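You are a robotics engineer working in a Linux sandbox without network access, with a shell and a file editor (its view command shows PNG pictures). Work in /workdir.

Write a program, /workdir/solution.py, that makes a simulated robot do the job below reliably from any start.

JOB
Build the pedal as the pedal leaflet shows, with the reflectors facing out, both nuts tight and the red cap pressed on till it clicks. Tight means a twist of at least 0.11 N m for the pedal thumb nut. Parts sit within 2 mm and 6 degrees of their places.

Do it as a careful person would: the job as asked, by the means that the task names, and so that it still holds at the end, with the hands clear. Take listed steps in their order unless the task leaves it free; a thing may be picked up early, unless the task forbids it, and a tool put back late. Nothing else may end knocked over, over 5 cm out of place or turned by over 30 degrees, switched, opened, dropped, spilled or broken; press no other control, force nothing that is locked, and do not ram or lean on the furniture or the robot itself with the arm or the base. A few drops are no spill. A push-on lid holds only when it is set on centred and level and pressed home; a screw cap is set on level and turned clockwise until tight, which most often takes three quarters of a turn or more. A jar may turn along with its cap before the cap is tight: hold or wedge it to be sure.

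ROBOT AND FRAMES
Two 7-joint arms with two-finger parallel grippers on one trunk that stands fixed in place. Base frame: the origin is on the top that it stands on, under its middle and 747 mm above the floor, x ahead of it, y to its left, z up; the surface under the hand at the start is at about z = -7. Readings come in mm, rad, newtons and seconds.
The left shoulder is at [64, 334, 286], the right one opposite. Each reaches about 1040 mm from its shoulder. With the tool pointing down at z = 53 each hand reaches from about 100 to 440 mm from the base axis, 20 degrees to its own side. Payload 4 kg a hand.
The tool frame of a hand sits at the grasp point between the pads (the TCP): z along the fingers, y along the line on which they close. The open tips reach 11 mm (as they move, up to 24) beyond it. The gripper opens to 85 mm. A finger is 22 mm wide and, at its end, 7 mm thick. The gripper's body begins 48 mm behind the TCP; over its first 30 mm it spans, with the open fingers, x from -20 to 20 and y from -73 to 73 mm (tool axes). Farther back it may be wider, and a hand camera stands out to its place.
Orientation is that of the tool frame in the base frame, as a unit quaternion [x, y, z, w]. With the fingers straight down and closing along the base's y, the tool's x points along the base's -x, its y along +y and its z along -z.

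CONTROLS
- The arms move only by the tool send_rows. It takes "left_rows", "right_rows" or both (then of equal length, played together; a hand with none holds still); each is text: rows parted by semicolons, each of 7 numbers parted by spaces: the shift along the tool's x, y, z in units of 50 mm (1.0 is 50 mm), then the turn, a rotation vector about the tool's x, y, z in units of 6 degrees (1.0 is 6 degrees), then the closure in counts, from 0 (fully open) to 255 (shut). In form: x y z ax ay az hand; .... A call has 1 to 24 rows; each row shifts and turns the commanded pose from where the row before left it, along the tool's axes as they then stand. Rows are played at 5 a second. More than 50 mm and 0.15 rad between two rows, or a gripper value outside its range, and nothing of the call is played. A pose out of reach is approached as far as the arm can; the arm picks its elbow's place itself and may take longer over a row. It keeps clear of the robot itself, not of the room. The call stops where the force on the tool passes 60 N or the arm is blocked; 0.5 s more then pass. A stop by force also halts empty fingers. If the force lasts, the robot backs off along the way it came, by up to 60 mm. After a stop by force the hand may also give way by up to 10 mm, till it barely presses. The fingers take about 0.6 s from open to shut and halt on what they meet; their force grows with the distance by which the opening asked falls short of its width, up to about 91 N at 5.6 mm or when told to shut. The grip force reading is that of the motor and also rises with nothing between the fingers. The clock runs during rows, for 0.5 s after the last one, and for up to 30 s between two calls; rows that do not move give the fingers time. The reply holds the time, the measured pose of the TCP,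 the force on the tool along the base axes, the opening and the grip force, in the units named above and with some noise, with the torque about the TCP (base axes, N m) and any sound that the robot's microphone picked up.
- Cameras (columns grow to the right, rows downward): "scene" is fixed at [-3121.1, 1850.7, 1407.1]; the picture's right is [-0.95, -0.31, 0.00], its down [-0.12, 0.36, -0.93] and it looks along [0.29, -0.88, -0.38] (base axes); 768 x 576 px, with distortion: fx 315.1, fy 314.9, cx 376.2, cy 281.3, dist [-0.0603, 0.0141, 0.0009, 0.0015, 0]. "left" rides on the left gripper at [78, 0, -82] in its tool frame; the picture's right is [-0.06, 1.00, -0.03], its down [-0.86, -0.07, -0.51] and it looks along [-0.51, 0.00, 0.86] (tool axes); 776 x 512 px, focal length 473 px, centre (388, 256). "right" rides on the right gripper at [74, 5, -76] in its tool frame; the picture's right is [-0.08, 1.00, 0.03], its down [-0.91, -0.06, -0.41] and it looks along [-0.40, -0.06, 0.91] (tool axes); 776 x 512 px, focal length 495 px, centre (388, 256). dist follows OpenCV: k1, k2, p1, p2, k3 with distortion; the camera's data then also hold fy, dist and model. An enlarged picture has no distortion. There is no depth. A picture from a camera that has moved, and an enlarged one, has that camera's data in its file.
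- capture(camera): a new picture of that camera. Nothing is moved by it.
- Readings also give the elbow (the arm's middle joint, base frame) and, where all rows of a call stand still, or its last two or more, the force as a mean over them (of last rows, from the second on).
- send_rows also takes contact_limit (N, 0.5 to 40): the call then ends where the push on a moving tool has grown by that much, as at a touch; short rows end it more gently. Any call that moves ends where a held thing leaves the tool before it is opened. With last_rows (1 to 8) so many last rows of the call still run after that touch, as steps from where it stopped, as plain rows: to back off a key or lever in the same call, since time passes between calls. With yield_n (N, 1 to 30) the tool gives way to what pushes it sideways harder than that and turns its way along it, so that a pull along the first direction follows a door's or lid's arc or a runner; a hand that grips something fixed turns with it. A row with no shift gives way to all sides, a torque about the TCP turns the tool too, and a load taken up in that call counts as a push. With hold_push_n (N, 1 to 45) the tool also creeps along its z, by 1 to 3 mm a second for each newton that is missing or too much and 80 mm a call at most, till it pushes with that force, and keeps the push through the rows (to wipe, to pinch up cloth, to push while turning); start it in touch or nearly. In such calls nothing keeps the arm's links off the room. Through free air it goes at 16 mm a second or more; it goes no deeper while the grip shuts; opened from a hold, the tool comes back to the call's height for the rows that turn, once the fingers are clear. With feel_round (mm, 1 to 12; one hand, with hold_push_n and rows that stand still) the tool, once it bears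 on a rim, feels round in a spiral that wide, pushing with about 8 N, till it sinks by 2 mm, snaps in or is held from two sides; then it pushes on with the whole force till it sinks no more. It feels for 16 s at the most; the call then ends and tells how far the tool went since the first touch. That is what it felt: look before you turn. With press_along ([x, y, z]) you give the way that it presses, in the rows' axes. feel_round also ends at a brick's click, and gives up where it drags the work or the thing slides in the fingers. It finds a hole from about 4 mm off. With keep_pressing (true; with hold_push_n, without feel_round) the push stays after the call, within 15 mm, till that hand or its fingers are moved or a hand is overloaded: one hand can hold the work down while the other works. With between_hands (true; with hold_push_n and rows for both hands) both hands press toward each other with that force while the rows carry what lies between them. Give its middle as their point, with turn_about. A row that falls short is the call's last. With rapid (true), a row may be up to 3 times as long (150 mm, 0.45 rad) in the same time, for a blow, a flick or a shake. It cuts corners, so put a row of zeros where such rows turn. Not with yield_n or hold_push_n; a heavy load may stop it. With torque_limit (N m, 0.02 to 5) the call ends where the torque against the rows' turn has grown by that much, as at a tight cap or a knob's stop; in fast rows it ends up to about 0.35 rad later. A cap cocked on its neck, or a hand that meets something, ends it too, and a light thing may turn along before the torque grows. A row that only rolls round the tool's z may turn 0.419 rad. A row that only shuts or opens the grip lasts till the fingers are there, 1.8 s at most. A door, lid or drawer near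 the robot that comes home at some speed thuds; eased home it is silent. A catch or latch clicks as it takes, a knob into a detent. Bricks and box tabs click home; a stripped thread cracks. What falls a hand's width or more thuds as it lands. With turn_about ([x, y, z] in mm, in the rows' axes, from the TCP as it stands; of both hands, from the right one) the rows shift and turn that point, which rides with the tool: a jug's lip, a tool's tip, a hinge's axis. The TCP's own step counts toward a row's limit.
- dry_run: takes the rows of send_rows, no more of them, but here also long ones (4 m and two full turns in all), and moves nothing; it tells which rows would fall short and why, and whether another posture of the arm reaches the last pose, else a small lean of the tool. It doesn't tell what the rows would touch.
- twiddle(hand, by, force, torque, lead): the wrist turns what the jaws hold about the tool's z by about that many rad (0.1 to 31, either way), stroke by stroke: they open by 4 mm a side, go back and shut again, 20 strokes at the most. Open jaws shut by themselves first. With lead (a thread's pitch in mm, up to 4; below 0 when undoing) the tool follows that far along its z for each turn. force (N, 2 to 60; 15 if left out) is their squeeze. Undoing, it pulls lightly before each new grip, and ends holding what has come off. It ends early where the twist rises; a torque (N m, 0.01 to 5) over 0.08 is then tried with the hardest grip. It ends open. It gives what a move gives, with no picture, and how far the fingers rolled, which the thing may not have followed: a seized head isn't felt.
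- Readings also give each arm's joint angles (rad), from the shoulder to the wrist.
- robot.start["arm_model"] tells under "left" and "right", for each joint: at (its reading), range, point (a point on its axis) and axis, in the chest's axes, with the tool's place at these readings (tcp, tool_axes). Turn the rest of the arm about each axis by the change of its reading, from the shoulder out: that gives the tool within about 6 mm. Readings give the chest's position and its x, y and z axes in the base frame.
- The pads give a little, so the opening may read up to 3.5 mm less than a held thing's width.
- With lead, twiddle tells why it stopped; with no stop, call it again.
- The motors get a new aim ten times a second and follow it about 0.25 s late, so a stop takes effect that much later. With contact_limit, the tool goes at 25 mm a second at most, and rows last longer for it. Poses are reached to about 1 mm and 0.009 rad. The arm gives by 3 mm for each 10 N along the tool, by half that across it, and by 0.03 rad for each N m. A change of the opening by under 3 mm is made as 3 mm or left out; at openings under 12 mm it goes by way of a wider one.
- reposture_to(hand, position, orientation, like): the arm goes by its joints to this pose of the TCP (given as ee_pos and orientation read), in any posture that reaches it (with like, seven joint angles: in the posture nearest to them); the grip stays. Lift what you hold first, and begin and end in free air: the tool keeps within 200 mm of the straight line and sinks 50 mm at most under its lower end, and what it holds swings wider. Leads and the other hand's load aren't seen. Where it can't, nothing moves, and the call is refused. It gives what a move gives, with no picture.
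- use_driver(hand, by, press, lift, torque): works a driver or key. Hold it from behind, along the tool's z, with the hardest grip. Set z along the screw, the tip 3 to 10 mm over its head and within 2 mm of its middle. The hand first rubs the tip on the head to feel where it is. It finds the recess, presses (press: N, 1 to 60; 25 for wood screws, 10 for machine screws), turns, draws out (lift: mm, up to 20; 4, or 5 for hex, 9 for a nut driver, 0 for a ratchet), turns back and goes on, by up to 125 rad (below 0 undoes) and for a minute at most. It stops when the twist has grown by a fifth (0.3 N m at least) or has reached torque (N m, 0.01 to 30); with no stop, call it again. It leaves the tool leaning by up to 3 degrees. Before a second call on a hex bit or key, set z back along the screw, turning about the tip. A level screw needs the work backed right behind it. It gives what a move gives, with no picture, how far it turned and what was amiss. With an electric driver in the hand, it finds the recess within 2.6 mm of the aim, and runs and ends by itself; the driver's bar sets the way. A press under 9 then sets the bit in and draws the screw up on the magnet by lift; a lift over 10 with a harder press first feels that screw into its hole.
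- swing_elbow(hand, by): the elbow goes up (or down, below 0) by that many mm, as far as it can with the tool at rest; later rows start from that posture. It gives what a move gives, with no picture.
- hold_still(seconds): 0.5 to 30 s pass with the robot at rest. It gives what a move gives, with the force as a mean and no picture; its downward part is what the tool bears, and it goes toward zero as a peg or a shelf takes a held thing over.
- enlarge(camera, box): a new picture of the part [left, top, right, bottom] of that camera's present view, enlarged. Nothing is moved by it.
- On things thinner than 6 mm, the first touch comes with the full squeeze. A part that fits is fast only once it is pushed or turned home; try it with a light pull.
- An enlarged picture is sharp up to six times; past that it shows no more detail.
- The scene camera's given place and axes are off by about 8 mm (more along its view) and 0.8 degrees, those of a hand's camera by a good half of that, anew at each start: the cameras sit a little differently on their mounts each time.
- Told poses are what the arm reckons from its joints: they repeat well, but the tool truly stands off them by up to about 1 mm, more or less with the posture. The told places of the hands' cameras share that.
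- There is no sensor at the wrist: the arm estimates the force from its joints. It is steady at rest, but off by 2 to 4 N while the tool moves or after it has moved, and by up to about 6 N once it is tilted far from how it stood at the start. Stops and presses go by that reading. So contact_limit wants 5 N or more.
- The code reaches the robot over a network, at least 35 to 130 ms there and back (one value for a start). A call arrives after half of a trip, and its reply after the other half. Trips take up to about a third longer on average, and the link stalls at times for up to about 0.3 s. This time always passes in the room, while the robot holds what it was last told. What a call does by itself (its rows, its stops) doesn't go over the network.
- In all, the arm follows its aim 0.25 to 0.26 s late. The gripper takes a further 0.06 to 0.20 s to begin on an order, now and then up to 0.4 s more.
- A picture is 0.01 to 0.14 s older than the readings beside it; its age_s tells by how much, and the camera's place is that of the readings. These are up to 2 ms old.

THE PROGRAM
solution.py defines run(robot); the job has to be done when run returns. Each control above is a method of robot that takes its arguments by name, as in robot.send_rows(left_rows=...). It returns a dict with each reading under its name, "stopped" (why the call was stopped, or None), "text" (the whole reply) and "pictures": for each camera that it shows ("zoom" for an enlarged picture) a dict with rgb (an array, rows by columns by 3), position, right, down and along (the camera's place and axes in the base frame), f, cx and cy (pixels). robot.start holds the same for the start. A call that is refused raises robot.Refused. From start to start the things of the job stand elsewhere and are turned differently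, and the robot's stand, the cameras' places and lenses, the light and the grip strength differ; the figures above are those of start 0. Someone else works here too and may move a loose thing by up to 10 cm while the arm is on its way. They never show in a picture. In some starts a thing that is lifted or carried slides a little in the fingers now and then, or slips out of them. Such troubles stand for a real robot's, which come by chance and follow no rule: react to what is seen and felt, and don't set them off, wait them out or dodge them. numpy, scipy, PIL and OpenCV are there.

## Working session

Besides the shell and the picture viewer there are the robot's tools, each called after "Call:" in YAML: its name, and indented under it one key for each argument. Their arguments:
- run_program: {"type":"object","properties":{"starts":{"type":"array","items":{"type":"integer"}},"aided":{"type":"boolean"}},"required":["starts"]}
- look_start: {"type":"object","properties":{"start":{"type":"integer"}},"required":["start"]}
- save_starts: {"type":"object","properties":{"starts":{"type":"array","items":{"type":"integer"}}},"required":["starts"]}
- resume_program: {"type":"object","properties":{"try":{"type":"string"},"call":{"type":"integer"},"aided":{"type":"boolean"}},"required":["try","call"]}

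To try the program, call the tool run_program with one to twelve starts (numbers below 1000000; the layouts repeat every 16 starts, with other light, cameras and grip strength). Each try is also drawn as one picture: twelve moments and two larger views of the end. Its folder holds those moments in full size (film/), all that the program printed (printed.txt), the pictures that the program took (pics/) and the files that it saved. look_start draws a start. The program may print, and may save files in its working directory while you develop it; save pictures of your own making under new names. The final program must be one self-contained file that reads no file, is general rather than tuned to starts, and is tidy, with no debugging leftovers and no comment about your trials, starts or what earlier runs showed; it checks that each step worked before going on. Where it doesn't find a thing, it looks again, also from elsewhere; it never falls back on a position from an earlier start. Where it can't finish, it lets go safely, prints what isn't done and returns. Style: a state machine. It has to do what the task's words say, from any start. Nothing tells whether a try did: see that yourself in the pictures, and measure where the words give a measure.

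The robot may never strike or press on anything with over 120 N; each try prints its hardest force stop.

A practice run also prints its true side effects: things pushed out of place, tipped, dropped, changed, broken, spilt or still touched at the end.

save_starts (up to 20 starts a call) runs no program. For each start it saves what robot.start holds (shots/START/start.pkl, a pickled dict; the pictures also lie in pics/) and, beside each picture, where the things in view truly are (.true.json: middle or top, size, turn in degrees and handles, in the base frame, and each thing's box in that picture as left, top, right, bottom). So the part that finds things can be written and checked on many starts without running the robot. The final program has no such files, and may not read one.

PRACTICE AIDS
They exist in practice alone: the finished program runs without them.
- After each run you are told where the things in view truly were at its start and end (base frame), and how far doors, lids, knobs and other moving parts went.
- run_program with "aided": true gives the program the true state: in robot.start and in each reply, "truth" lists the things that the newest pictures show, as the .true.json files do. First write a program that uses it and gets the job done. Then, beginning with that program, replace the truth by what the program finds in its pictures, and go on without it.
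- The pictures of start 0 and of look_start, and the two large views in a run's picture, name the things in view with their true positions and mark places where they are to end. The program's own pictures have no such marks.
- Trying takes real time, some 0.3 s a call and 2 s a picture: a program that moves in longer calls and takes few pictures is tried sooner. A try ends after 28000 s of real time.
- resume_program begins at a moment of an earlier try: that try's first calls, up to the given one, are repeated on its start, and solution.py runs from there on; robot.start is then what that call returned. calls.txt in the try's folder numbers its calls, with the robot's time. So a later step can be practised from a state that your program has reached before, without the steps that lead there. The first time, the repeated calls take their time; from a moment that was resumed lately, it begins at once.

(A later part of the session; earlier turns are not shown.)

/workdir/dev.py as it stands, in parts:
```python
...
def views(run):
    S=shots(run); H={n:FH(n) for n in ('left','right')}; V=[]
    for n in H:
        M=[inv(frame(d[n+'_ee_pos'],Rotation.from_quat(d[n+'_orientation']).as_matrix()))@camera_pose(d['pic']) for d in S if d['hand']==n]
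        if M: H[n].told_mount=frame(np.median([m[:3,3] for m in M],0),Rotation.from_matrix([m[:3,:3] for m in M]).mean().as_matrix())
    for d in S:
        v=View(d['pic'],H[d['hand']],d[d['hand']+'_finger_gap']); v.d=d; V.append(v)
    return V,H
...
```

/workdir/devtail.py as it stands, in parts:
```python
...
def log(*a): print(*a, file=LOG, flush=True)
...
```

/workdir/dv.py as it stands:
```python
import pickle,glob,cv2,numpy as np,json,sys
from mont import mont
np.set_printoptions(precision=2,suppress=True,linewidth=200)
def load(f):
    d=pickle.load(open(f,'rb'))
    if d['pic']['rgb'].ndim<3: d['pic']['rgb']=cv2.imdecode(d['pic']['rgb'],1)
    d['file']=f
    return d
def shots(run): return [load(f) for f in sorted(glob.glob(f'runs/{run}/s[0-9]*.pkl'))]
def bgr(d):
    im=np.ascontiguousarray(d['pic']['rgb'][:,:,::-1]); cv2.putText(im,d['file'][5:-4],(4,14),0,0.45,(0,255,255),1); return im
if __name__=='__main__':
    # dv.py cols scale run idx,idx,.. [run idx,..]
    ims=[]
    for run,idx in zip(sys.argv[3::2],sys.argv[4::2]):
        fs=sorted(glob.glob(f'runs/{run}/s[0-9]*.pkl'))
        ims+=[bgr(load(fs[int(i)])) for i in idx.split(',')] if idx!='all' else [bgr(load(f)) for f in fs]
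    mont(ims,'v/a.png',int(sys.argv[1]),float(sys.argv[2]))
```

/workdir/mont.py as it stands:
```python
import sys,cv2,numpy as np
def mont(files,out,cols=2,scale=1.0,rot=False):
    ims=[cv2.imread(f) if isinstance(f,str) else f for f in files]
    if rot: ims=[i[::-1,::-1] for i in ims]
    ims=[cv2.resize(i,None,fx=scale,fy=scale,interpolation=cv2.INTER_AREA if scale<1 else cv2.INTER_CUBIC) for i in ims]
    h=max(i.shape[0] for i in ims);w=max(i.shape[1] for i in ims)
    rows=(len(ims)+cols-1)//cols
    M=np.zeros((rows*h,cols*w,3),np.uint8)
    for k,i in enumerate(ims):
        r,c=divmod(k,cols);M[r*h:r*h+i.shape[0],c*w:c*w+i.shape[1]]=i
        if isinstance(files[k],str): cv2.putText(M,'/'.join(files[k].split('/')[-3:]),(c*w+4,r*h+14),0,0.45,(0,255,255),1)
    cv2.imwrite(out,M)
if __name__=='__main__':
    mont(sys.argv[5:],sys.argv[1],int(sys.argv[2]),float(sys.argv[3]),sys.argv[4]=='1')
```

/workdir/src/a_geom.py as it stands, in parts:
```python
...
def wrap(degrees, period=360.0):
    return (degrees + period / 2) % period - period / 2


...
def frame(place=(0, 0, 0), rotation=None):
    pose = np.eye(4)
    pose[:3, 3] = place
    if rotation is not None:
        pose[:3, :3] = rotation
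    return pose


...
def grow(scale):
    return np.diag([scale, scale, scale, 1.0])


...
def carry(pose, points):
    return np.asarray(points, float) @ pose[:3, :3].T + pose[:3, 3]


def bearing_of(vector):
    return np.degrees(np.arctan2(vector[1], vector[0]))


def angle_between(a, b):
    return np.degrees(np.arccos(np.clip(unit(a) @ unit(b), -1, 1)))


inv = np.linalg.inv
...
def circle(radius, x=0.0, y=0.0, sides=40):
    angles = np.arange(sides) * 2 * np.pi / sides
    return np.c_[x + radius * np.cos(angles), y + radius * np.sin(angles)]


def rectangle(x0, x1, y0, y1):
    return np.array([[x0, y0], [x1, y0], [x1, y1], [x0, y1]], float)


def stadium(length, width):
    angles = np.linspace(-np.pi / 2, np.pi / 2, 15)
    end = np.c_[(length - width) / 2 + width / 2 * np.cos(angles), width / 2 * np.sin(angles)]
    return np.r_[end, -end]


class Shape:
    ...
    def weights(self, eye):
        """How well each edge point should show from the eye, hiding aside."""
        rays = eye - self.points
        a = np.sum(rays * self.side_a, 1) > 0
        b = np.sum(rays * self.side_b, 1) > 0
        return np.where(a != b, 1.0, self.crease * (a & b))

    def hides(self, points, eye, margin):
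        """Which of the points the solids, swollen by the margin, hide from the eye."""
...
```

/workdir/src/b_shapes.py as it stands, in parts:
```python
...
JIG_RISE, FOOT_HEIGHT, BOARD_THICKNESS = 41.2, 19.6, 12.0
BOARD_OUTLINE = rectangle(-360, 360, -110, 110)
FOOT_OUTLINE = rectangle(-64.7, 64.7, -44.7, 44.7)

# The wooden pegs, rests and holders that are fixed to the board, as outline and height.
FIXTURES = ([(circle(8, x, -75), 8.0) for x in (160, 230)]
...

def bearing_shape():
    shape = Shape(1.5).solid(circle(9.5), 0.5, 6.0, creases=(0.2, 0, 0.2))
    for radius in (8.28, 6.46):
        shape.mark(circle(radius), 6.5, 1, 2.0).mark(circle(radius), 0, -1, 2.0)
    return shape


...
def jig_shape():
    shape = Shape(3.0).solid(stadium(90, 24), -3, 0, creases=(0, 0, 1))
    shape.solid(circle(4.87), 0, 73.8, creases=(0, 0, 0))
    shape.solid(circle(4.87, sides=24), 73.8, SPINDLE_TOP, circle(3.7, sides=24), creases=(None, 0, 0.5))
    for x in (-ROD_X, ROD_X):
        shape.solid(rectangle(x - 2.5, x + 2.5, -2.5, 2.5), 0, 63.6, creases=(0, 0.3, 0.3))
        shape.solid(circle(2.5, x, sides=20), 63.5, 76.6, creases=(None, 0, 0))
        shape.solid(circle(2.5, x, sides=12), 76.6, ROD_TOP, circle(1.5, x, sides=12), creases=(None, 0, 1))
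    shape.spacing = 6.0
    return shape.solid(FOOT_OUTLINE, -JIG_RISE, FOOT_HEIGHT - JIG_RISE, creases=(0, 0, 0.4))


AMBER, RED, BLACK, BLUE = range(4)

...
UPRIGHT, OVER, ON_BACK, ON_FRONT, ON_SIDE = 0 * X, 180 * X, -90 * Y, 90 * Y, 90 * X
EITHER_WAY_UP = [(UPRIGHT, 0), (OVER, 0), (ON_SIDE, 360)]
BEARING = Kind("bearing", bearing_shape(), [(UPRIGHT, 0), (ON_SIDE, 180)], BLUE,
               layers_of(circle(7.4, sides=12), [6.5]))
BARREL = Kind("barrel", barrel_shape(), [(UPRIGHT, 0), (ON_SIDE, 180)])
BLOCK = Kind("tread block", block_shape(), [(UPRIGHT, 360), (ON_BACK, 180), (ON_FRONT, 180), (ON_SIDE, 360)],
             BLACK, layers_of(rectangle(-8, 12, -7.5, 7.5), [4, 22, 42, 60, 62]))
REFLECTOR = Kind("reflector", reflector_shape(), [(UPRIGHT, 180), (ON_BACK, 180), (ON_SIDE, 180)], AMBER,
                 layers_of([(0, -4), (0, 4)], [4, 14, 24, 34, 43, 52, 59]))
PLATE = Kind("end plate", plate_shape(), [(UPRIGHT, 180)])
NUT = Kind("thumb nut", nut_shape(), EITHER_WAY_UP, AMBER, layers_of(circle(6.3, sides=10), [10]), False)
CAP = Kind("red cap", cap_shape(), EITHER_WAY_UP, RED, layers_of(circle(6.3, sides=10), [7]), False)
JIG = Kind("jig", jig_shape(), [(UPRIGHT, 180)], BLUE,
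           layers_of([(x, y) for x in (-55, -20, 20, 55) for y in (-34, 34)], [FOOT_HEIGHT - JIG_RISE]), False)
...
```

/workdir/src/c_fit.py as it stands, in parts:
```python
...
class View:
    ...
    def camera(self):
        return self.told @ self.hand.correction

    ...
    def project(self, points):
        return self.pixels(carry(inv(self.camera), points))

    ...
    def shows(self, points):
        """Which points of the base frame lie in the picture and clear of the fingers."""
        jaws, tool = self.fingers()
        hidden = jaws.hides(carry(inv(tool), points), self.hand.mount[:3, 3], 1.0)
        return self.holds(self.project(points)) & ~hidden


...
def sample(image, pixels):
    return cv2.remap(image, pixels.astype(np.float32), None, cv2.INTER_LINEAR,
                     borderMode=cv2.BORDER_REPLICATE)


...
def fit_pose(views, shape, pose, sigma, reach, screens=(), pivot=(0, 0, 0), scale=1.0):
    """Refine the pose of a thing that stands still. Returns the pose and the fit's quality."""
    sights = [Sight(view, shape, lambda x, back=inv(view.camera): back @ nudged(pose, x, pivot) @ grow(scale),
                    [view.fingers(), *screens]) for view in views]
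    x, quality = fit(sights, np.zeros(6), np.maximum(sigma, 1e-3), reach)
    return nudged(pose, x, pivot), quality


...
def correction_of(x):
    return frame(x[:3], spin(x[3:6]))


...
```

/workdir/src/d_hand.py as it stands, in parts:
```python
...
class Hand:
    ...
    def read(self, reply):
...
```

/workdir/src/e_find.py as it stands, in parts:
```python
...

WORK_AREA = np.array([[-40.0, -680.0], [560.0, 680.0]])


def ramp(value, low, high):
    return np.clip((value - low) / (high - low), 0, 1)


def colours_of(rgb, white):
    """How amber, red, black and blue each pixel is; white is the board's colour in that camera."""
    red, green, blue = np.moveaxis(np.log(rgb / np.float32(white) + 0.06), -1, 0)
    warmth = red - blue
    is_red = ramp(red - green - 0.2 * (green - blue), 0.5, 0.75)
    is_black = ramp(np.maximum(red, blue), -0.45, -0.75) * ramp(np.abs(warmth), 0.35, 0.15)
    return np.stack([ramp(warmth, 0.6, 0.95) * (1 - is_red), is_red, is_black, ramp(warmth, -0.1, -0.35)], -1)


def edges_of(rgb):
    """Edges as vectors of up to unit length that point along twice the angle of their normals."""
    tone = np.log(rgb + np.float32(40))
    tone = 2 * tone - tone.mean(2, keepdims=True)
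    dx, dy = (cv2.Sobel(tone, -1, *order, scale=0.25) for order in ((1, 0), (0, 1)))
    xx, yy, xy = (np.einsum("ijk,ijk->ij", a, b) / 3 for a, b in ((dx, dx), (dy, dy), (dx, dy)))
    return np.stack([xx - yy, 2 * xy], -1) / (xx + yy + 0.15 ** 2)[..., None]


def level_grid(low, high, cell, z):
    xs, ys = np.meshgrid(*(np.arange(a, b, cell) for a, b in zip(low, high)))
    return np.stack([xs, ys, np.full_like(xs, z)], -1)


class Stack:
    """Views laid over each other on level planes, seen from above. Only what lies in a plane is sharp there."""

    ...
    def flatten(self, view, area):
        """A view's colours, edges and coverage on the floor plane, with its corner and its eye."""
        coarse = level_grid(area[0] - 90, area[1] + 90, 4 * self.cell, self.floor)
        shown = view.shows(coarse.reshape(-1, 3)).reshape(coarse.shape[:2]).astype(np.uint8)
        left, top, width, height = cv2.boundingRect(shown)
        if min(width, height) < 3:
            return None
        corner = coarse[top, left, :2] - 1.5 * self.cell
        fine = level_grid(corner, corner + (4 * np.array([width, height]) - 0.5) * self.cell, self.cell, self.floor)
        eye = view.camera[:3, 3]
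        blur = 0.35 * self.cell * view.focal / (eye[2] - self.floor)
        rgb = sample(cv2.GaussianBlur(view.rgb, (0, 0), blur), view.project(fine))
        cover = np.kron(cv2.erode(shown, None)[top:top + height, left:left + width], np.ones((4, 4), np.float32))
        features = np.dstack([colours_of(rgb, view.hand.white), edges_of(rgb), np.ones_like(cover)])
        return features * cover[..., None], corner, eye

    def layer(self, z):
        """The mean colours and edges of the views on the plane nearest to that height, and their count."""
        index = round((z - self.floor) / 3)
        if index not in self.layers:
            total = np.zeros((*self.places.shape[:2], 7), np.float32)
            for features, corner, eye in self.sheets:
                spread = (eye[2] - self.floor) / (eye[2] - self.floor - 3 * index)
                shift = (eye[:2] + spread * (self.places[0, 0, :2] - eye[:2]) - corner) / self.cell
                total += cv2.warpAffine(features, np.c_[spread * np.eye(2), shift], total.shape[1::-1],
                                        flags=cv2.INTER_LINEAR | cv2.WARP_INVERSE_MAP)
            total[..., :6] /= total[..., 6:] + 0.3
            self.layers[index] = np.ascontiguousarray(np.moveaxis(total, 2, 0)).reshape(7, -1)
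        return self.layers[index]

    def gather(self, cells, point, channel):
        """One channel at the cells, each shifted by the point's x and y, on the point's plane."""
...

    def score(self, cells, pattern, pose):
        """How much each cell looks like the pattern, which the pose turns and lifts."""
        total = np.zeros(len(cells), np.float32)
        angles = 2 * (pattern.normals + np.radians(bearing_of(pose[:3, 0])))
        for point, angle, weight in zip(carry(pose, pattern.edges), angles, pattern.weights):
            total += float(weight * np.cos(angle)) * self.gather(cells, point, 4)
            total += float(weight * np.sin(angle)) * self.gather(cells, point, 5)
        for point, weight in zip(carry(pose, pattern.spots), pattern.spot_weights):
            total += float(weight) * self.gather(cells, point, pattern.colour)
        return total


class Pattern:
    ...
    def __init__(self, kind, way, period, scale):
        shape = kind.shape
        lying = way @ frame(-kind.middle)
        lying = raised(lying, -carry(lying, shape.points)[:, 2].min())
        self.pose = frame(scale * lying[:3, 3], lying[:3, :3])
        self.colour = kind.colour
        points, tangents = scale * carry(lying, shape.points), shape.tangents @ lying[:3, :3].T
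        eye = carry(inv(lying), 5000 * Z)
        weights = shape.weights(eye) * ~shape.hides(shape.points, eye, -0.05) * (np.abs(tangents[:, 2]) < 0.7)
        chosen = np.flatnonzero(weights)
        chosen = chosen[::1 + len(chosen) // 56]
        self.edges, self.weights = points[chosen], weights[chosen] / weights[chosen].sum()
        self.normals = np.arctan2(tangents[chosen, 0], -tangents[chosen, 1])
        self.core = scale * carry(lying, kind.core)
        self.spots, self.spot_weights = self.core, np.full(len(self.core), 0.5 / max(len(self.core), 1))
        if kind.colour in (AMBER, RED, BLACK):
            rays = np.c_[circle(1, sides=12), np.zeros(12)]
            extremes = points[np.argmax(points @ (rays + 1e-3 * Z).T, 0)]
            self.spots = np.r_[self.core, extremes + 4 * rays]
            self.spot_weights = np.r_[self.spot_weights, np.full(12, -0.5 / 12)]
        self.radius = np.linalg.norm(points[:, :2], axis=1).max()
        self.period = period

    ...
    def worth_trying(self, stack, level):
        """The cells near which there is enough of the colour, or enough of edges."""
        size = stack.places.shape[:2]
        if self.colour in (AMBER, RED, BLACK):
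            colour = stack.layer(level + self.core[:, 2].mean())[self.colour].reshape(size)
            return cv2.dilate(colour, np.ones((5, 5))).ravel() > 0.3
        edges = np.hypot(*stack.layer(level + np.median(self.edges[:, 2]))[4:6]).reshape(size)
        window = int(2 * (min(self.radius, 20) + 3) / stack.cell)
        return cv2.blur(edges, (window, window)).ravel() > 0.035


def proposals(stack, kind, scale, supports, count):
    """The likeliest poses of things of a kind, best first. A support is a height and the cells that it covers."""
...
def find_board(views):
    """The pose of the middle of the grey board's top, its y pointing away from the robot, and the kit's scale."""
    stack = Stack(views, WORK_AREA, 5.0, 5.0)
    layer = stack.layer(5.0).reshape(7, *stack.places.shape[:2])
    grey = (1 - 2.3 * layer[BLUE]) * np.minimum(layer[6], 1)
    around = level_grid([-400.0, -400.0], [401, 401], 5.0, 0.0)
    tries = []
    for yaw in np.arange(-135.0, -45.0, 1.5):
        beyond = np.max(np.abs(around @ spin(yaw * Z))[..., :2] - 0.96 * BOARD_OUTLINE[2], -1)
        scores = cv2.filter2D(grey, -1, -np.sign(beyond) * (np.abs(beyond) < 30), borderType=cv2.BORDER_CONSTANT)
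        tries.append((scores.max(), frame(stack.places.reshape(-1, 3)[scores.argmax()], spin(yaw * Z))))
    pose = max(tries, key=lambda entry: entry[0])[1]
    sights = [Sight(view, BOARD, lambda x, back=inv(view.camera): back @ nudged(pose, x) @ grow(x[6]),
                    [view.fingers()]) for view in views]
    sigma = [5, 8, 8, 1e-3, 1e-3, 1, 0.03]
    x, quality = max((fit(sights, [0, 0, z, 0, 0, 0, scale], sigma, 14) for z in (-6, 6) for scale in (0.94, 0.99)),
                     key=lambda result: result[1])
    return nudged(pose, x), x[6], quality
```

```bash
cd /workdir && cat > src/f_bench.py <<'EOF'


# --------------------------------------------------------------------------- what is known of the bench


class Part:
    """A part where it was last seen, and how sure that sighting is."""

    def __init__(self, kind, pose, merit=0.0):
        self.kind, self.pose, self.merit = kind, pose, merit


class Bench:
    """The board, the jig with what has been fitted to it, and the loose parts."""

    def __init__(self, board, scale, columns):
        self.board, self.scale, self.columns = board, scale, columns
        self.jig = None
        self.fitted, self.loose = [], []
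        self.off_table = None

    @property
    def board_z(self):
        return self.board[2, 3]

    @property
    def table_z(self):
        return self.board_z - self.scale * BOARD_THICKNESS

    def sized(self, pose):
        return pose @ grow(self.scale)

    def middle(self, part):
        return carry(self.sized(part.pose), part.kind.middle)

    def points(self, part):
        return carry(self.sized(part.pose), part.kind.shape.points)

    def pedal(self):
        """The jig and the parts on it, whose poses are kept relative to it."""
        return [Part(JIG, self.jig)] + [Part(part.kind, self.jig @ part.pose) for part in self.fitted]

    def screens(self, parts):
        return [(part.kind.shape, self.sized(part.pose)) for part in parts]

    def beyond(self, places, pose, outline):
        """About how far each place lies outside an outline's box; negative within."""
        local = carry(inv(self.sized(pose)), places)[..., :2]
        return np.maximum(local - outline.max(0), outline.min(0) - local).max(-1)

    def board_colour(self, views):
        points = carry(self.sized(self.board), level_grid([-340.0, -90.0], [341, 91], 20, 0).reshape(-1, 3))
        return np.median(np.concatenate([sample(v.rgb, v.project(points)[None])[0, v.shows(points)] for v in views]), 0)

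    def map_table(self, views):
        """Notes how far each place lies from the open blue top: there stand leaflets, or the table ends."""
        stack = Stack(views, WORK_AREA, 5.0, self.table_z)
        layer = stack.layer(self.table_z).reshape(7, *stack.places.shape[:2])
        on_board = self.beyond(stack.places, self.board, BOARD_OUTLINE) < 5
        top = cv2.morphologyEx(np.uint8(on_board | (layer[BLUE] > 0.3)), cv2.MORPH_OPEN, np.ones((3, 3)))
        labels = cv2.connectedComponents(top)[1]
        top = np.uint8(labels == np.median(labels[on_board]))
        top = cv2.morphologyEx(top, cv2.MORPH_CLOSE, cv2.getStructuringElement(cv2.MORPH_ELLIPSE, (13, 13)))
        self.off_table = 5 * cv2.distanceTransform(1 - top, cv2.DIST_L2, 3)

    def distance_off_table(self, places):
        return sample(self.off_table, (places[..., :2] - WORK_AREA[0]) / 5)

    def supports(self, stack, kind):
        """The heights on which a thing of this kind may rest, each with the stack's cells that it covers."""
        places, scale = stack.places, self.scale
        off_board = self.beyond(places, self.board, BOARD_OUTLINE)
        on_table = (off_board > 0) & (self.distance_off_table(places) < 30)
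        for column in self.columns:
            on_table &= np.linalg.norm(places[..., :2] - column, axis=-1) > 55
        levels = [(self.table_z, on_table), (self.board_z, off_board < 4)]
        if kind is not JIG:
            off_foot = self.beyond(places, self.jig, FOOT_OUTLINE)
            off_pedal = self.beyond(places, self.jig, stadium(90, 24))
            levels = [(z, covered & (off_foot > 0)) for z, covered in levels]
            levels.append((self.board_z + scale * FOOT_HEIGHT, (off_foot < 2) & (off_pedal > 3)))
            levels += [(self.board_z + scale * height, self.beyond(places, self.board, outline) < kind.size[0] / 3)
                       for outline, height, user in FIXTURES if user is kind]
        return [(z, covered.ravel()) for z, covered in levels if covered.any()]

    def refine(self, views, part, shift, sink, tilt, reach, others=()):
        """Fit a part's pose to the views, given how far off it may be: level, in height and in lean."""
        kind = part.kind
        upright = abs(part.pose[2, 2]) > 0.97
        yaw = 0 if upright and not kind.period else np.degrees(min(shift, 4) / max(kind.size[:2].max() / 2, 6))
        pose, quality = fit_pose(views, kind.shape, part.pose, [shift, shift, sink, tilt, tilt, yaw], reach,
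                                 self.screens(others), self.scale * kind.middle, self.scale)
        return Part(kind, pose, quality * self.colour_share(views, Part(kind, pose), others))

    def colour_share(self, views, part, others=()):
        """1 if the part's own colour shows where it should, down to 0 if it doesn't."""
        if part.kind.colour is None or part.kind is BEARING and abs(part.pose[2, 2]) < 0.7:
            return 1.0
        core, shares = carry(self.sized(part.pose), part.kind.core), [[0.5]]
        for view in views:
            shown = view.shows(core)
            for shape, pose in self.screens(others):
                shown &= ~shape.hides(carry(inv(pose), core), carry(inv(pose), view.camera[:3, 3]), 0)
            rgb = sample(view.rgb, view.project(core)[None])[0, shown]
            shares.append(colours_of(rgb, view.hand.white)[:, part.kind.colour])
        return ramp(np.concatenate(shares).mean(), 0.1, 0.5)

    def find(self, views, stack, kind, tries):
        """Things of a kind that the views may show, the likeliest first."""
        found = []
        for score, pose in proposals(stack, kind, self.scale, self.supports(stack, kind), tries):
            middle = self.middle(Part(kind, pose))
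            near = sorted((view for view in views if view.shows(middle[None])[0]),
                          key=lambda view: np.linalg.norm(view.camera[:3, 3] - middle) / view.focal)[:4]
            if near:
                part = self.refine(near, Part(kind, pose), 1.5 * stack.cell, 0.5, 0, 2 * stack.cell,
                                   [] if kind is JIG else self.pedal())
                part.score, part.quality = score, part.merit
                part.merit *= np.sqrt(score)
                found.append(part)
        return sorted(found, key=lambda part: -part.merit)
EOF
python3 - <<'EOF'
s=open('/workdir/src/b_shapes.py').read()
a=s.index('# The wooden pegs'); b=s.index('def bearing_shape')
s=s[:a].rstrip()+'\n\n\n'+s[b:]
s=s.replace('''creases=(0, 0, 0))

# ------''','''creases=(0, 0, 0))

# The wooden pegs, rests and holders that are fixed to the board: outline, height and what rests on top.
FIXTURES = ([(circle(8, x, -75), 8.0, BEARING) for x in (160, 230)]
            + [(rectangle(x - 4, x + 4, 40, 80), 12.0, PLATE) for x in (211, 249)]
            + [(rectangle(x - 10, x + 10, 10.5, 39.5), 16.0, None) for x in (-280, -190)])

# ------''')
open('/workdir/src/b_shapes.py','w').write(s)
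EOF
cat >> dev.py <<'EOF'
KN={'pedal bearing':BEARING,'pedal barrel':BARREL,'rubber tread block':BLOCK,'pedal reflector':REFLECTOR,'pedal end plate':PLATE,'pedal thumb nut':NUT,'dust cap':CAP}
def oldbench(r,noise=0.):
    C,J,s,T=pickle.load(open('/workdir/CAL.pkl','rb'))[r]; V,H=views(r)
    for n in H: H[n].correction=C[n]@correction_of(noise*np.random.normal(size=6)*[.3,.3,.3,.12,.12,.12])
    b=Bench(J@frame(np.array([0,55,-41.2])*s),s,np.array([[0,0],[60,330],[60,-330.]])); b.jig=J
    for h in H.values(): h.white=b.board_colour([v for v in V if v.hand is h])
    b.map_table(V); return b,V,T
EOF
cat > t1.py <<'EOF'
exec(open('dev.py').read())
CAL=pickle.load(open('CAL.pkl','rb')); ims=[]; R={}
for r in CAL:
    b,V,T=oldbench(r,.4); t=time.time(); st=Stack(V,WORK_AREA,1.5,b.table_z); ims.append(cv2.cvtColor(np.uint8(np.clip(b.off_table*4+60*(b.off_table>0),0,255)).T[::-1,::-1],cv2.COLOR_GRAY2BGR))
    for name,kind in KN.items():
        F=b.find(V,st,kind,8); tt=[t for t in T if t['name']==name]; used=set()
        for x in tt:
            c=[i for i,p in enumerate(F) if np.linalg.norm(b.middle(p)-x['centre'])<(35 if kind.tall or kind is PLATE else 12)]; used|=set(c)
            if not c: print(r,'MISSED',x); continue
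            p=F[c[0]]; e=np.linalg.norm(carry(b.sized(p.pose),(kind.low+kind.high)/2)-x['centre']); tilt=angle_between(p.pose[:3,2],Z); dy=wrap(bearing_of(p.pose[:3,0])-x['yaw'],kind.period) if kind.period else 0
            R.setdefault((name,1),[]).append([p.merit,p.score,p.quality])
            if e>2.5 or abs(tilt-x['tilt'])>10 or abs(dy)>6: print(r,name,'OFF e%.1f tilt%.0f/%.0f dy%.0f'%(e,tilt,x['tilt'],dy),[(round(angle_between(F[i].pose[:3,2],Z)),'%.2f %.2f'%(F[i].score,F[i].quality)) for i in c])
        f=[p for i,p in enumerate(F) if i not in used]
        if f: R.setdefault((name,0),[]).append([f[0].merit,f[0].score,f[0].quality]); (f[0].merit>.45) and print(r,name,'FALSE',b.middle(f[0]).round(),np.array(R[name,0][-1]))
print('t',time.time()-t)
for k in sorted(R): print(k,len(R[k]),'min',np.min(R[k],0),'med',np.median(R[k],0),'max',np.max(R[k],0))
mont(ims,'v/a.png',5)
EOF
time python3 t1.py
```

```text
003_start1 pedal bearing FALSE [173. -72.  17.] [0.57 0.83 0.62]
003_start1 pedal reflector OFF e0.5 tilt0/0 dy7 [(0, '0.77 0.49')]
004_start2 pedal bearing FALSE [199.  51.  11.] [0.51 0.82 0.56]
004_start4 pedal bearing OFF e2.5 tilt0/0 dy0 [(0, '1.00 0.66')]
004_start4 pedal thumb nut OFF e3.3 tilt0/90 dy0 [(0, '0.92 0.51'), (180, '0.86 0.49'), (90, '0.87 0.46')]
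004_start5 pedal bearing FALSE [176.  -4.  13.] [0.55 0.83 0.6 ]
004_start5 MISSED {'name': 'pedal barrel', 'centre': [256.0, -282.0, 34.0], 'size': [24.0, 22.0, 60.0], 'yaw': 121.0, 'tilt': 0, 'foot_top_z': [4.0, 64.0]}
004_start6 pedal bearing FALSE [204. -48.  14.] [0.49 0.89 0.52]
004_start8 pedal bearing FALSE [166. -65.  14.] [0.55 0.82 0.61]
004_start8 dust cap FALSE [ 150. -185.    0.] [0.54 0.87 0.58]
005_start11 pedal reflector OFF e0.3 tilt0/0 dy7 [(0, '0.77 0.57')]
005_start13 pedal bearing FALSE [168. -22.  14.] [0.55 0.8  0.61]
005_start14 pedal bearing FALSE [195.  78.  13.] [0.57 0.84 0.62]
005_start15 pedal bearing FALSE [ 169. -171.   19.] [0.54 0.82 0.6 ]
005_start15 pedal reflector OFF e0.4 tilt0/0 dy-14 [(0, '0.72 0.50')]
003_start16 pedal bearing FALSE [ 165. -160.   14.] [0.55 0.81 0.62]
003_start16 pedal thumb nut OFF e2.7 tilt0/90 dy0 [(0, '0.88 0.51'), (90, '0.81 0.49'), (180, '0.77 0.47')]
003_start17 pedal bearing FALSE [ 176. -120.   17.] [0.51 0.86 0.55]
005_start32 pedal thumb nut OFF e3.1 tilt0/43 dy0 [(0, '0.83 0.49'), (90, '0.77 0.46'), (180, '0.65 0.40')]
005_start33 pedal bearing FALSE [ 176. -112.   17.] [0.61 0.82 0.67]
t 10.57358431816101
('dust cap', 0) 19 min [0.   0.14 0.  ] med [0.15 0.39 0.24] max [0.54 0.87 0.58]
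('dust cap', 1) 19 min [0.57 1.   0.54] med [0.65 1.11 0.61] max [0.89 1.23 0.84]
('pedal barrel', 0) 19 min [0.22 0.39 0.35] med [0.29 0.46 0.43] max [0.39 0.63 0.49]
('pedal barrel', 1) 18 min [0.34 0.43 0.51] med [0.45 0.6  0.59] max [0.5  0.71 0.64]
('pedal bearing', 0) 19 min [0.23 0.79 0.26] med [0.51 0.83 0.55] max [0.61 0.89 0.67]
('pedal bearing', 1) 38 min [0.5  0.88 0.5 ] med [0.69 1.06 0.67] max [0.81 1.19 0.78]
('pedal end plate', 0) 19 min [0.19 0.27 0.34] med [0.22 0.31 0.4 ] max [0.29 0.42 0.45]
('pedal end plate', 1) 19 min [0.46 0.44 0.68] med [0.57 0.59 0.76] max [0.67 0.67 0.84]
('pedal reflector', 0) 19 min [0.   0.31 0.  ] med [0.26 0.48 0.36] max [0.33 0.73 0.48]
('pedal reflector', 1) 38 min [0.43 0.67 0.49] med [0.57 0.81 0.64] max [0.74 0.89 0.79]
('pedal thumb nut', 0) 19 min [0.16 0.44 0.23] med [0.25 0.62 0.33] max [0.41 0.74 0.48]
('pedal thumb nut', 1) 38 min [0.45 0.83 0.49] med [0.67 1.14 0.62] max [0.83 1.27 0.75]
('rubber tread block', 0) 17 min [0.05 0.4  0.07] med [0.12 0.43 0.19] max [0.23 0.53 0.33]
('rubber tread block', 1) 38 min [0.37 0.48 0.52] med [0.6  0.74 0.7 ] max [0.72 0.84 0.8 ]
real	3m23.307s
user	5m20.726s
sys	0m3.027s
```

View /workdir/v/a.png

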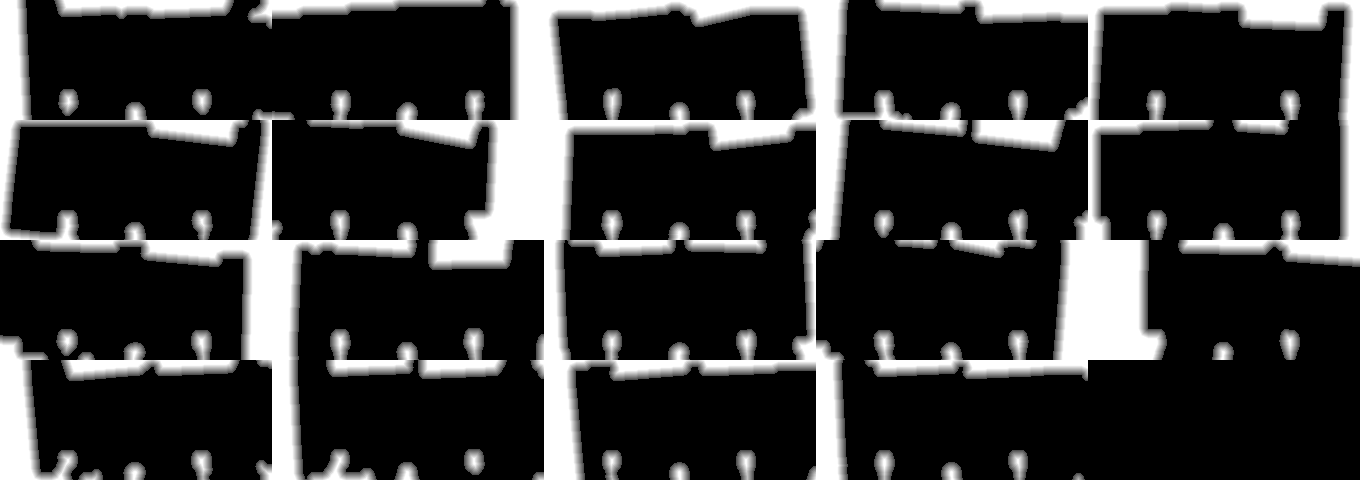

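```bash
cd /workdir && cat >> dev.py <<'EOF'
def crops(V,p,n=4,r=45,size=220):
    p=np.array(p,float); out=[]
    for v in sorted([v for v in V if v.shows(p[None])[0]],key=lambda v:np.linalg.norm(v.camera[:3,3]-p)/v.focal)[:n]:
        c=v.project(p); k=size/2/(r*v.focal/np.linalg.norm(v.camera[:3,3]-p))
        out.append(cv2.warpAffine(np.ascontiguousarray(v.rgb[:,:,::-1]),np.array([[k,0,size/2-k*c[0]],[0,k,size/2-k*c[1]]]),(size,size),flags=cv2.INTER_CUBIC))
    return out+[np.zeros((size,size,3),np.uint8)]*(n-len(out))
EOF
cat > t2.py <<'EOF'
exec(open('dev.py').read())
ims=[]
for r,ps in (('004_start5',[[256,-282,34],[176,-4,13]]),('004_start8',[[150,-185,0],[166,-65,14]]),('005_start33',[[176,-112,17],[200,-446,5]])):
    b,V,T=oldbench(r)
    for p in ps: ims+=crops(V,p)
    print([t for t in T if 'cap' in t['name']])
mont(ims,'v/a.png',8)
EOF
python3 t2.py
```

```text
[{'name': 'dust cap', 'centre': [130.0, -247.0, 0.0], 'size': [17.0, 17.0, 13.0], 'yaw': -165.0, 'tilt': 0, 'foot_top_z': [-7.0, 6.0]}]
[{'name': 'dust cap', 'centre': [156.0, -179.0, 12.0], 'size': [17.0, 17.0, 13.0], 'yaw': -124.0, 'tilt': 0, 'foot_top_z': [5.0, 19.0]}]
[{'name': 'dust cap', 'centre': [161.0, -346.0, 4.0], 'size': [17.0, 17.0, 13.0], 'yaw': 159.0, 'tilt': 0, 'foot_top_z': [-3.0, 10.0]}]
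```

View /workdir/v/a.png

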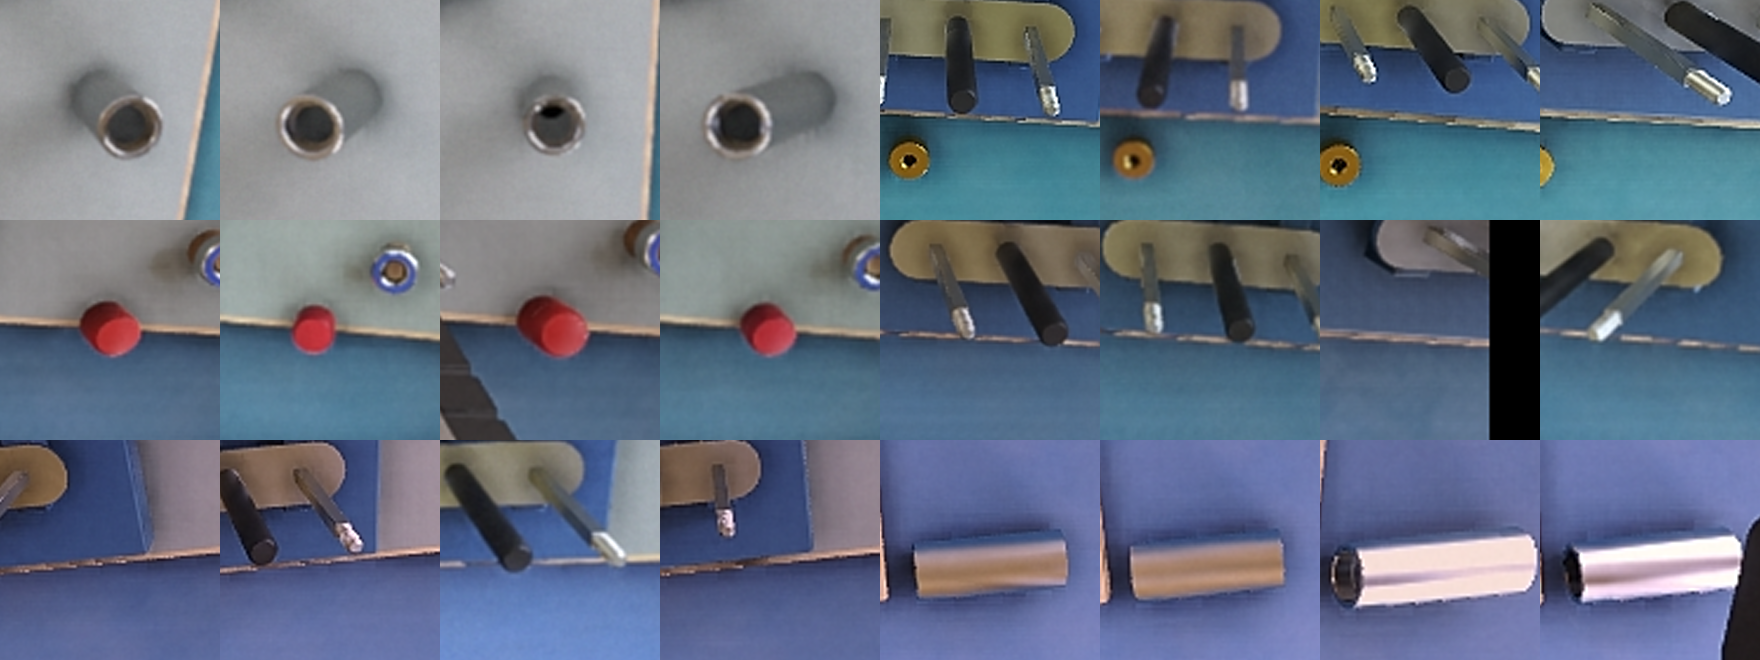

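```bash
cd /workdir && python3 - <<'EOF'
def sub(f,*pairs):
    s=open(f).read()
    for a,b in zip(pairs[::2],pairs[1::2]):
        assert s.count(a)==1,(f,a,s.count(a)); s=s.replace(a,b)
    open(f,'w').write(s)
open('ed.py','w').write('''def sub(f,*pairs):
    s=open(f).read()
    for a,b in zip(pairs[::2],pairs[1::2]):
        assert s.count(a)==1,(f,a,s.count(a)); s=s.replace(a,b)
    open(f,'w').write(s)
def between(f,a,b,new):
    s=open(f).read(); assert s.count(a)==1,(f,a,s.count(a)); i=s.index(a); j=s.index(b,i+1) if b else len(s)
    open(f,'w').write(s[:i]+new+s[j:])
''')
from ed import *
f='src/e_find.py'
between(f,'def colours_of','def level_grid','''def colours_of(rgb, white):
    """How much each pixel has of each colour class; white is the board's colour in that camera."""
    red, green, blue = np.moveaxis(np.log(rgb / np.float32(white) + 0.06), -1, 0)
    warmth = red - blue
    is_red = ramp(red - green - 0.2 * (green - blue), 0.5, 0.75)
    is_amber = ramp(warmth, 0.6, 0.95) * (1 - is_red)
    is_black = ramp(np.maximum(red, blue), -0.45, -0.75) * ramp(np.abs(warmth), 0.35, 0.15)
    is_blue = ramp(warmth, -0.1, -0.35)
    is_navy = is_blue * ramp(red + blue - 2 * green, 0.05, 0.3)
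    return np.stack([is_amber, is_red, is_black, is_blue, is_navy], -1)


def edges_of(rgb):
    """Edges, at half the size, as vectors of up to unit length along twice the angle of their normals."""
    tone = np.log(rgb + np.float32(40)) @ np.float32(2 * np.eye(3) - 1 / 3)
    dx, dy = (cv2.Sobel(tone, -1, *order, scale=0.25) for order in ((1, 0), (0, 1)))
    xx, yy, xy = (halved(np.einsum("ijk,ijk->ij", a, b) / 3) for a, b in ((dx, dx), (dy, dy), (dx, dy)))
    return np.stack([xx - yy, 2 * xy], -1) / (xx + yy + 0.11 ** 2)[..., None]


def halved(image):
    return cv2.resize(image, None, fx=0.5, fy=0.5, interpolation=cv2.INTER_AREA)


''')
sub(f,'''        fine = level_grid(corner, corner + (4 * np.array([width, height]) - 0.5) * self.cell, self.cell, self.floor)
''','''        fine = level_grid(corner - self.cell / 4, corner + (4 * np.array([width, height]) - 0.5) * self.cell,
                          self.cell / 2, self.floor)
''','blur = 0.35 *','blur = 0.25 *','colours_of(rgb, view.hand.white), edges','colours_of(halved(rgb), view.hand.white), edges',
'(*self.places.shape[:2], 7)','(*self.places.shape[:2], COUNT + 1)','total[..., :6] /= total[..., 6:] + 0.3','total[..., :COUNT] /= total[..., COUNT:] + 0.3',
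'np.moveaxis(total, 2, 0)).reshape(7, -1)','np.moveaxis(total, 2, 0))',
'''        total = np.zeros(len(cells), np.float32)
''','''        sides = np.zeros((4, len(cells)), np.float32)
''','''        for point, angle, weight in zip(carry(pose, pattern.edges), angles, pattern.weights):
            total += float(weight * np.cos(angle)) * self.gather(cells, point, 4)
            total += float(weight * np.sin(angle)) * self.gather(cells, point, 5)
''','''        for point, angle, weight, side in zip(carry(pose, pattern.edges), angles, pattern.weights, pattern.sides):
            sides[side] += float(weight * np.cos(angle)) * self.gather(cells, point, EDGE_COS)
            sides[side] += float(weight * np.sin(angle)) * self.gather(cells, point, EDGE_SIN)
        total = (sides.mean(0) + sides.min(0)) / 2
''','''        self.edges, self.weights = points[chosen], weights[chosen] / weights[chosen].sum()
        self.normals = np.arctan2(tangents[chosen, 0], -tangents[chosen, 1])
''','''        self.edges = points[chosen]
        self.normals = np.arctan2(tangents[chosen, 0], -tangents[chosen, 1])
        self.sides = np.where(np.cos(2 * self.normals) > 0, self.edges[:, 0] > 0, 2 + (self.edges[:, 1] > 0))
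        self.weights = weights[chosen] / np.bincount(self.sides, weights[chosen])[self.sides]
''','len(chosen) // 56','len(chosen) // 72','''        if kind.colour in (AMBER, RED, BLACK):
            rays''','''        if kind.colour in (AMBER, RED, BLACK, NAVY):
            rays''','''        size = stack.places.shape[:2]
''','','[self.colour].reshape(size)','[self.colour]','[4:6]).reshape(size)','[EDGE_COS:COUNT])',
'''    layer = stack.layer(5.0).reshape(7, *stack.places.shape[:2])
''','''    layer = stack.layer(5.0)
''','layer[6]','layer[COUNT]','''680.0]])
''','''680.0]])
EDGE_COS, EDGE_SIN, COUNT = range(NAVY + 1, NAVY + 4)
''')
sub('src/f_bench.py','.reshape(7, *stack.places.shape[:2])','')
sub('src/b_shapes.py','AMBER, RED, BLACK, BLUE = range(4)','AMBER, RED, BLACK, BLUE, NAVY = range(5)','(ON_SIDE, 180)], BLUE,','(ON_SIDE, 180)], NAVY,')
sub('t1.py','else 12)','else 18)','merit>.45','merit>.33')
EOF
time python3 t1.py
```

```text
003_start1 pedal reflector OFF e0.8 tilt0/0 dy10 [(0, '0.69 0.72'), (90, '0.25 0.12'), (0, '0.19 0.13'), (90, '0.21 0.00')]
004_start4 pedal bearing OFF e2.6 tilt0/0 dy0 [(0, '1.05 0.67'), (0, '0.73 0.58'), (90, '0.40 0.38')]
004_start4 pedal thumb nut OFF e2.6 tilt90/90 dy0 [(90, '0.80 0.59'), (0, '0.81 0.50'), (180, '0.77 0.48'), (90, '0.50 0.43')]
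004_start7 pedal reflector OFF e0.8 tilt0/0 dy6 [(0, '0.80 0.57'), (90, '0.32 0.20')]
005_start15 pedal reflector OFF e1.0 tilt0/0 dy-11 [(0, '0.75 0.55'), (90, '0.23 0.14'), (90, '0.26 0.04')]
005_start32 pedal thumb nut OFF e2.9 tilt0/43 dy0 [(0, '0.72 0.49'), (90, '0.61 0.40'), (180, '0.55 0.39')]
t 10.834451675415039
('dust cap', 0) 17 min [0.02 0.11 0.04] med [0.09 0.21 0.24] max [0.23 0.37 0.38]
('dust cap', 1) 19 min [0.53 0.81 0.52] med [0.65 0.97 0.65] max [0.83 1.18 0.84]
('pedal barrel', 0) 19 min [0.14 0.14 0.29] med [0.17 0.18 0.38] max [0.24 0.3  0.62]
('pedal barrel', 1) 19 min [0.3  0.38 0.47] med [0.43 0.55 0.58] max [0.49 0.65 0.64]
('pedal bearing', 0) 17 min [0.   0.35 0.  ] med [0.   0.54 0.  ] max [0.23 0.64 0.39]
('pedal bearing', 1) 38 min [0.32 0.84 0.34] med [0.7  1.05 0.68] max [0.8  1.22 0.74]
('pedal end plate', 0) 18 min [0.07 0.1  0.23] med [0.12 0.14 0.3 ] max [0.16 0.19 0.42]
('pedal end plate', 1) 19 min [0.38 0.39 0.59] med [0.52 0.47 0.76] max [0.63 0.59 0.85]
('pedal reflector', 0) 19 min [0.04 0.19 0.08] med [0.13 0.25 0.25] max [0.22 0.35 0.47]
('pedal reflector', 1) 38 min [0.38 0.51 0.48] med [0.53 0.74 0.64] max [0.74 0.92 0.78]
('pedal thumb nut', 0) 14 min [0.11 0.31 0.2 ] med [0.21 0.41 0.33] max [0.31 0.52 0.45]
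('pedal thumb nut', 1) 38 min [0.42 0.72 0.49] med [0.64 1.06 0.63] max [0.81 1.21 0.75]
('rubber tread block', 0) 10 min [0.01 0.25 0.03] med [0.1  0.3  0.17] max [0.19 0.34 0.35]
('rubber tread block', 1) 38 min [0.34 0.41 0.5 ] med [0.57 0.65 0.68] max [0.69 0.77 0.82]
real	3m37.835s
user	5m41.976s
sys	0m3.559s
```

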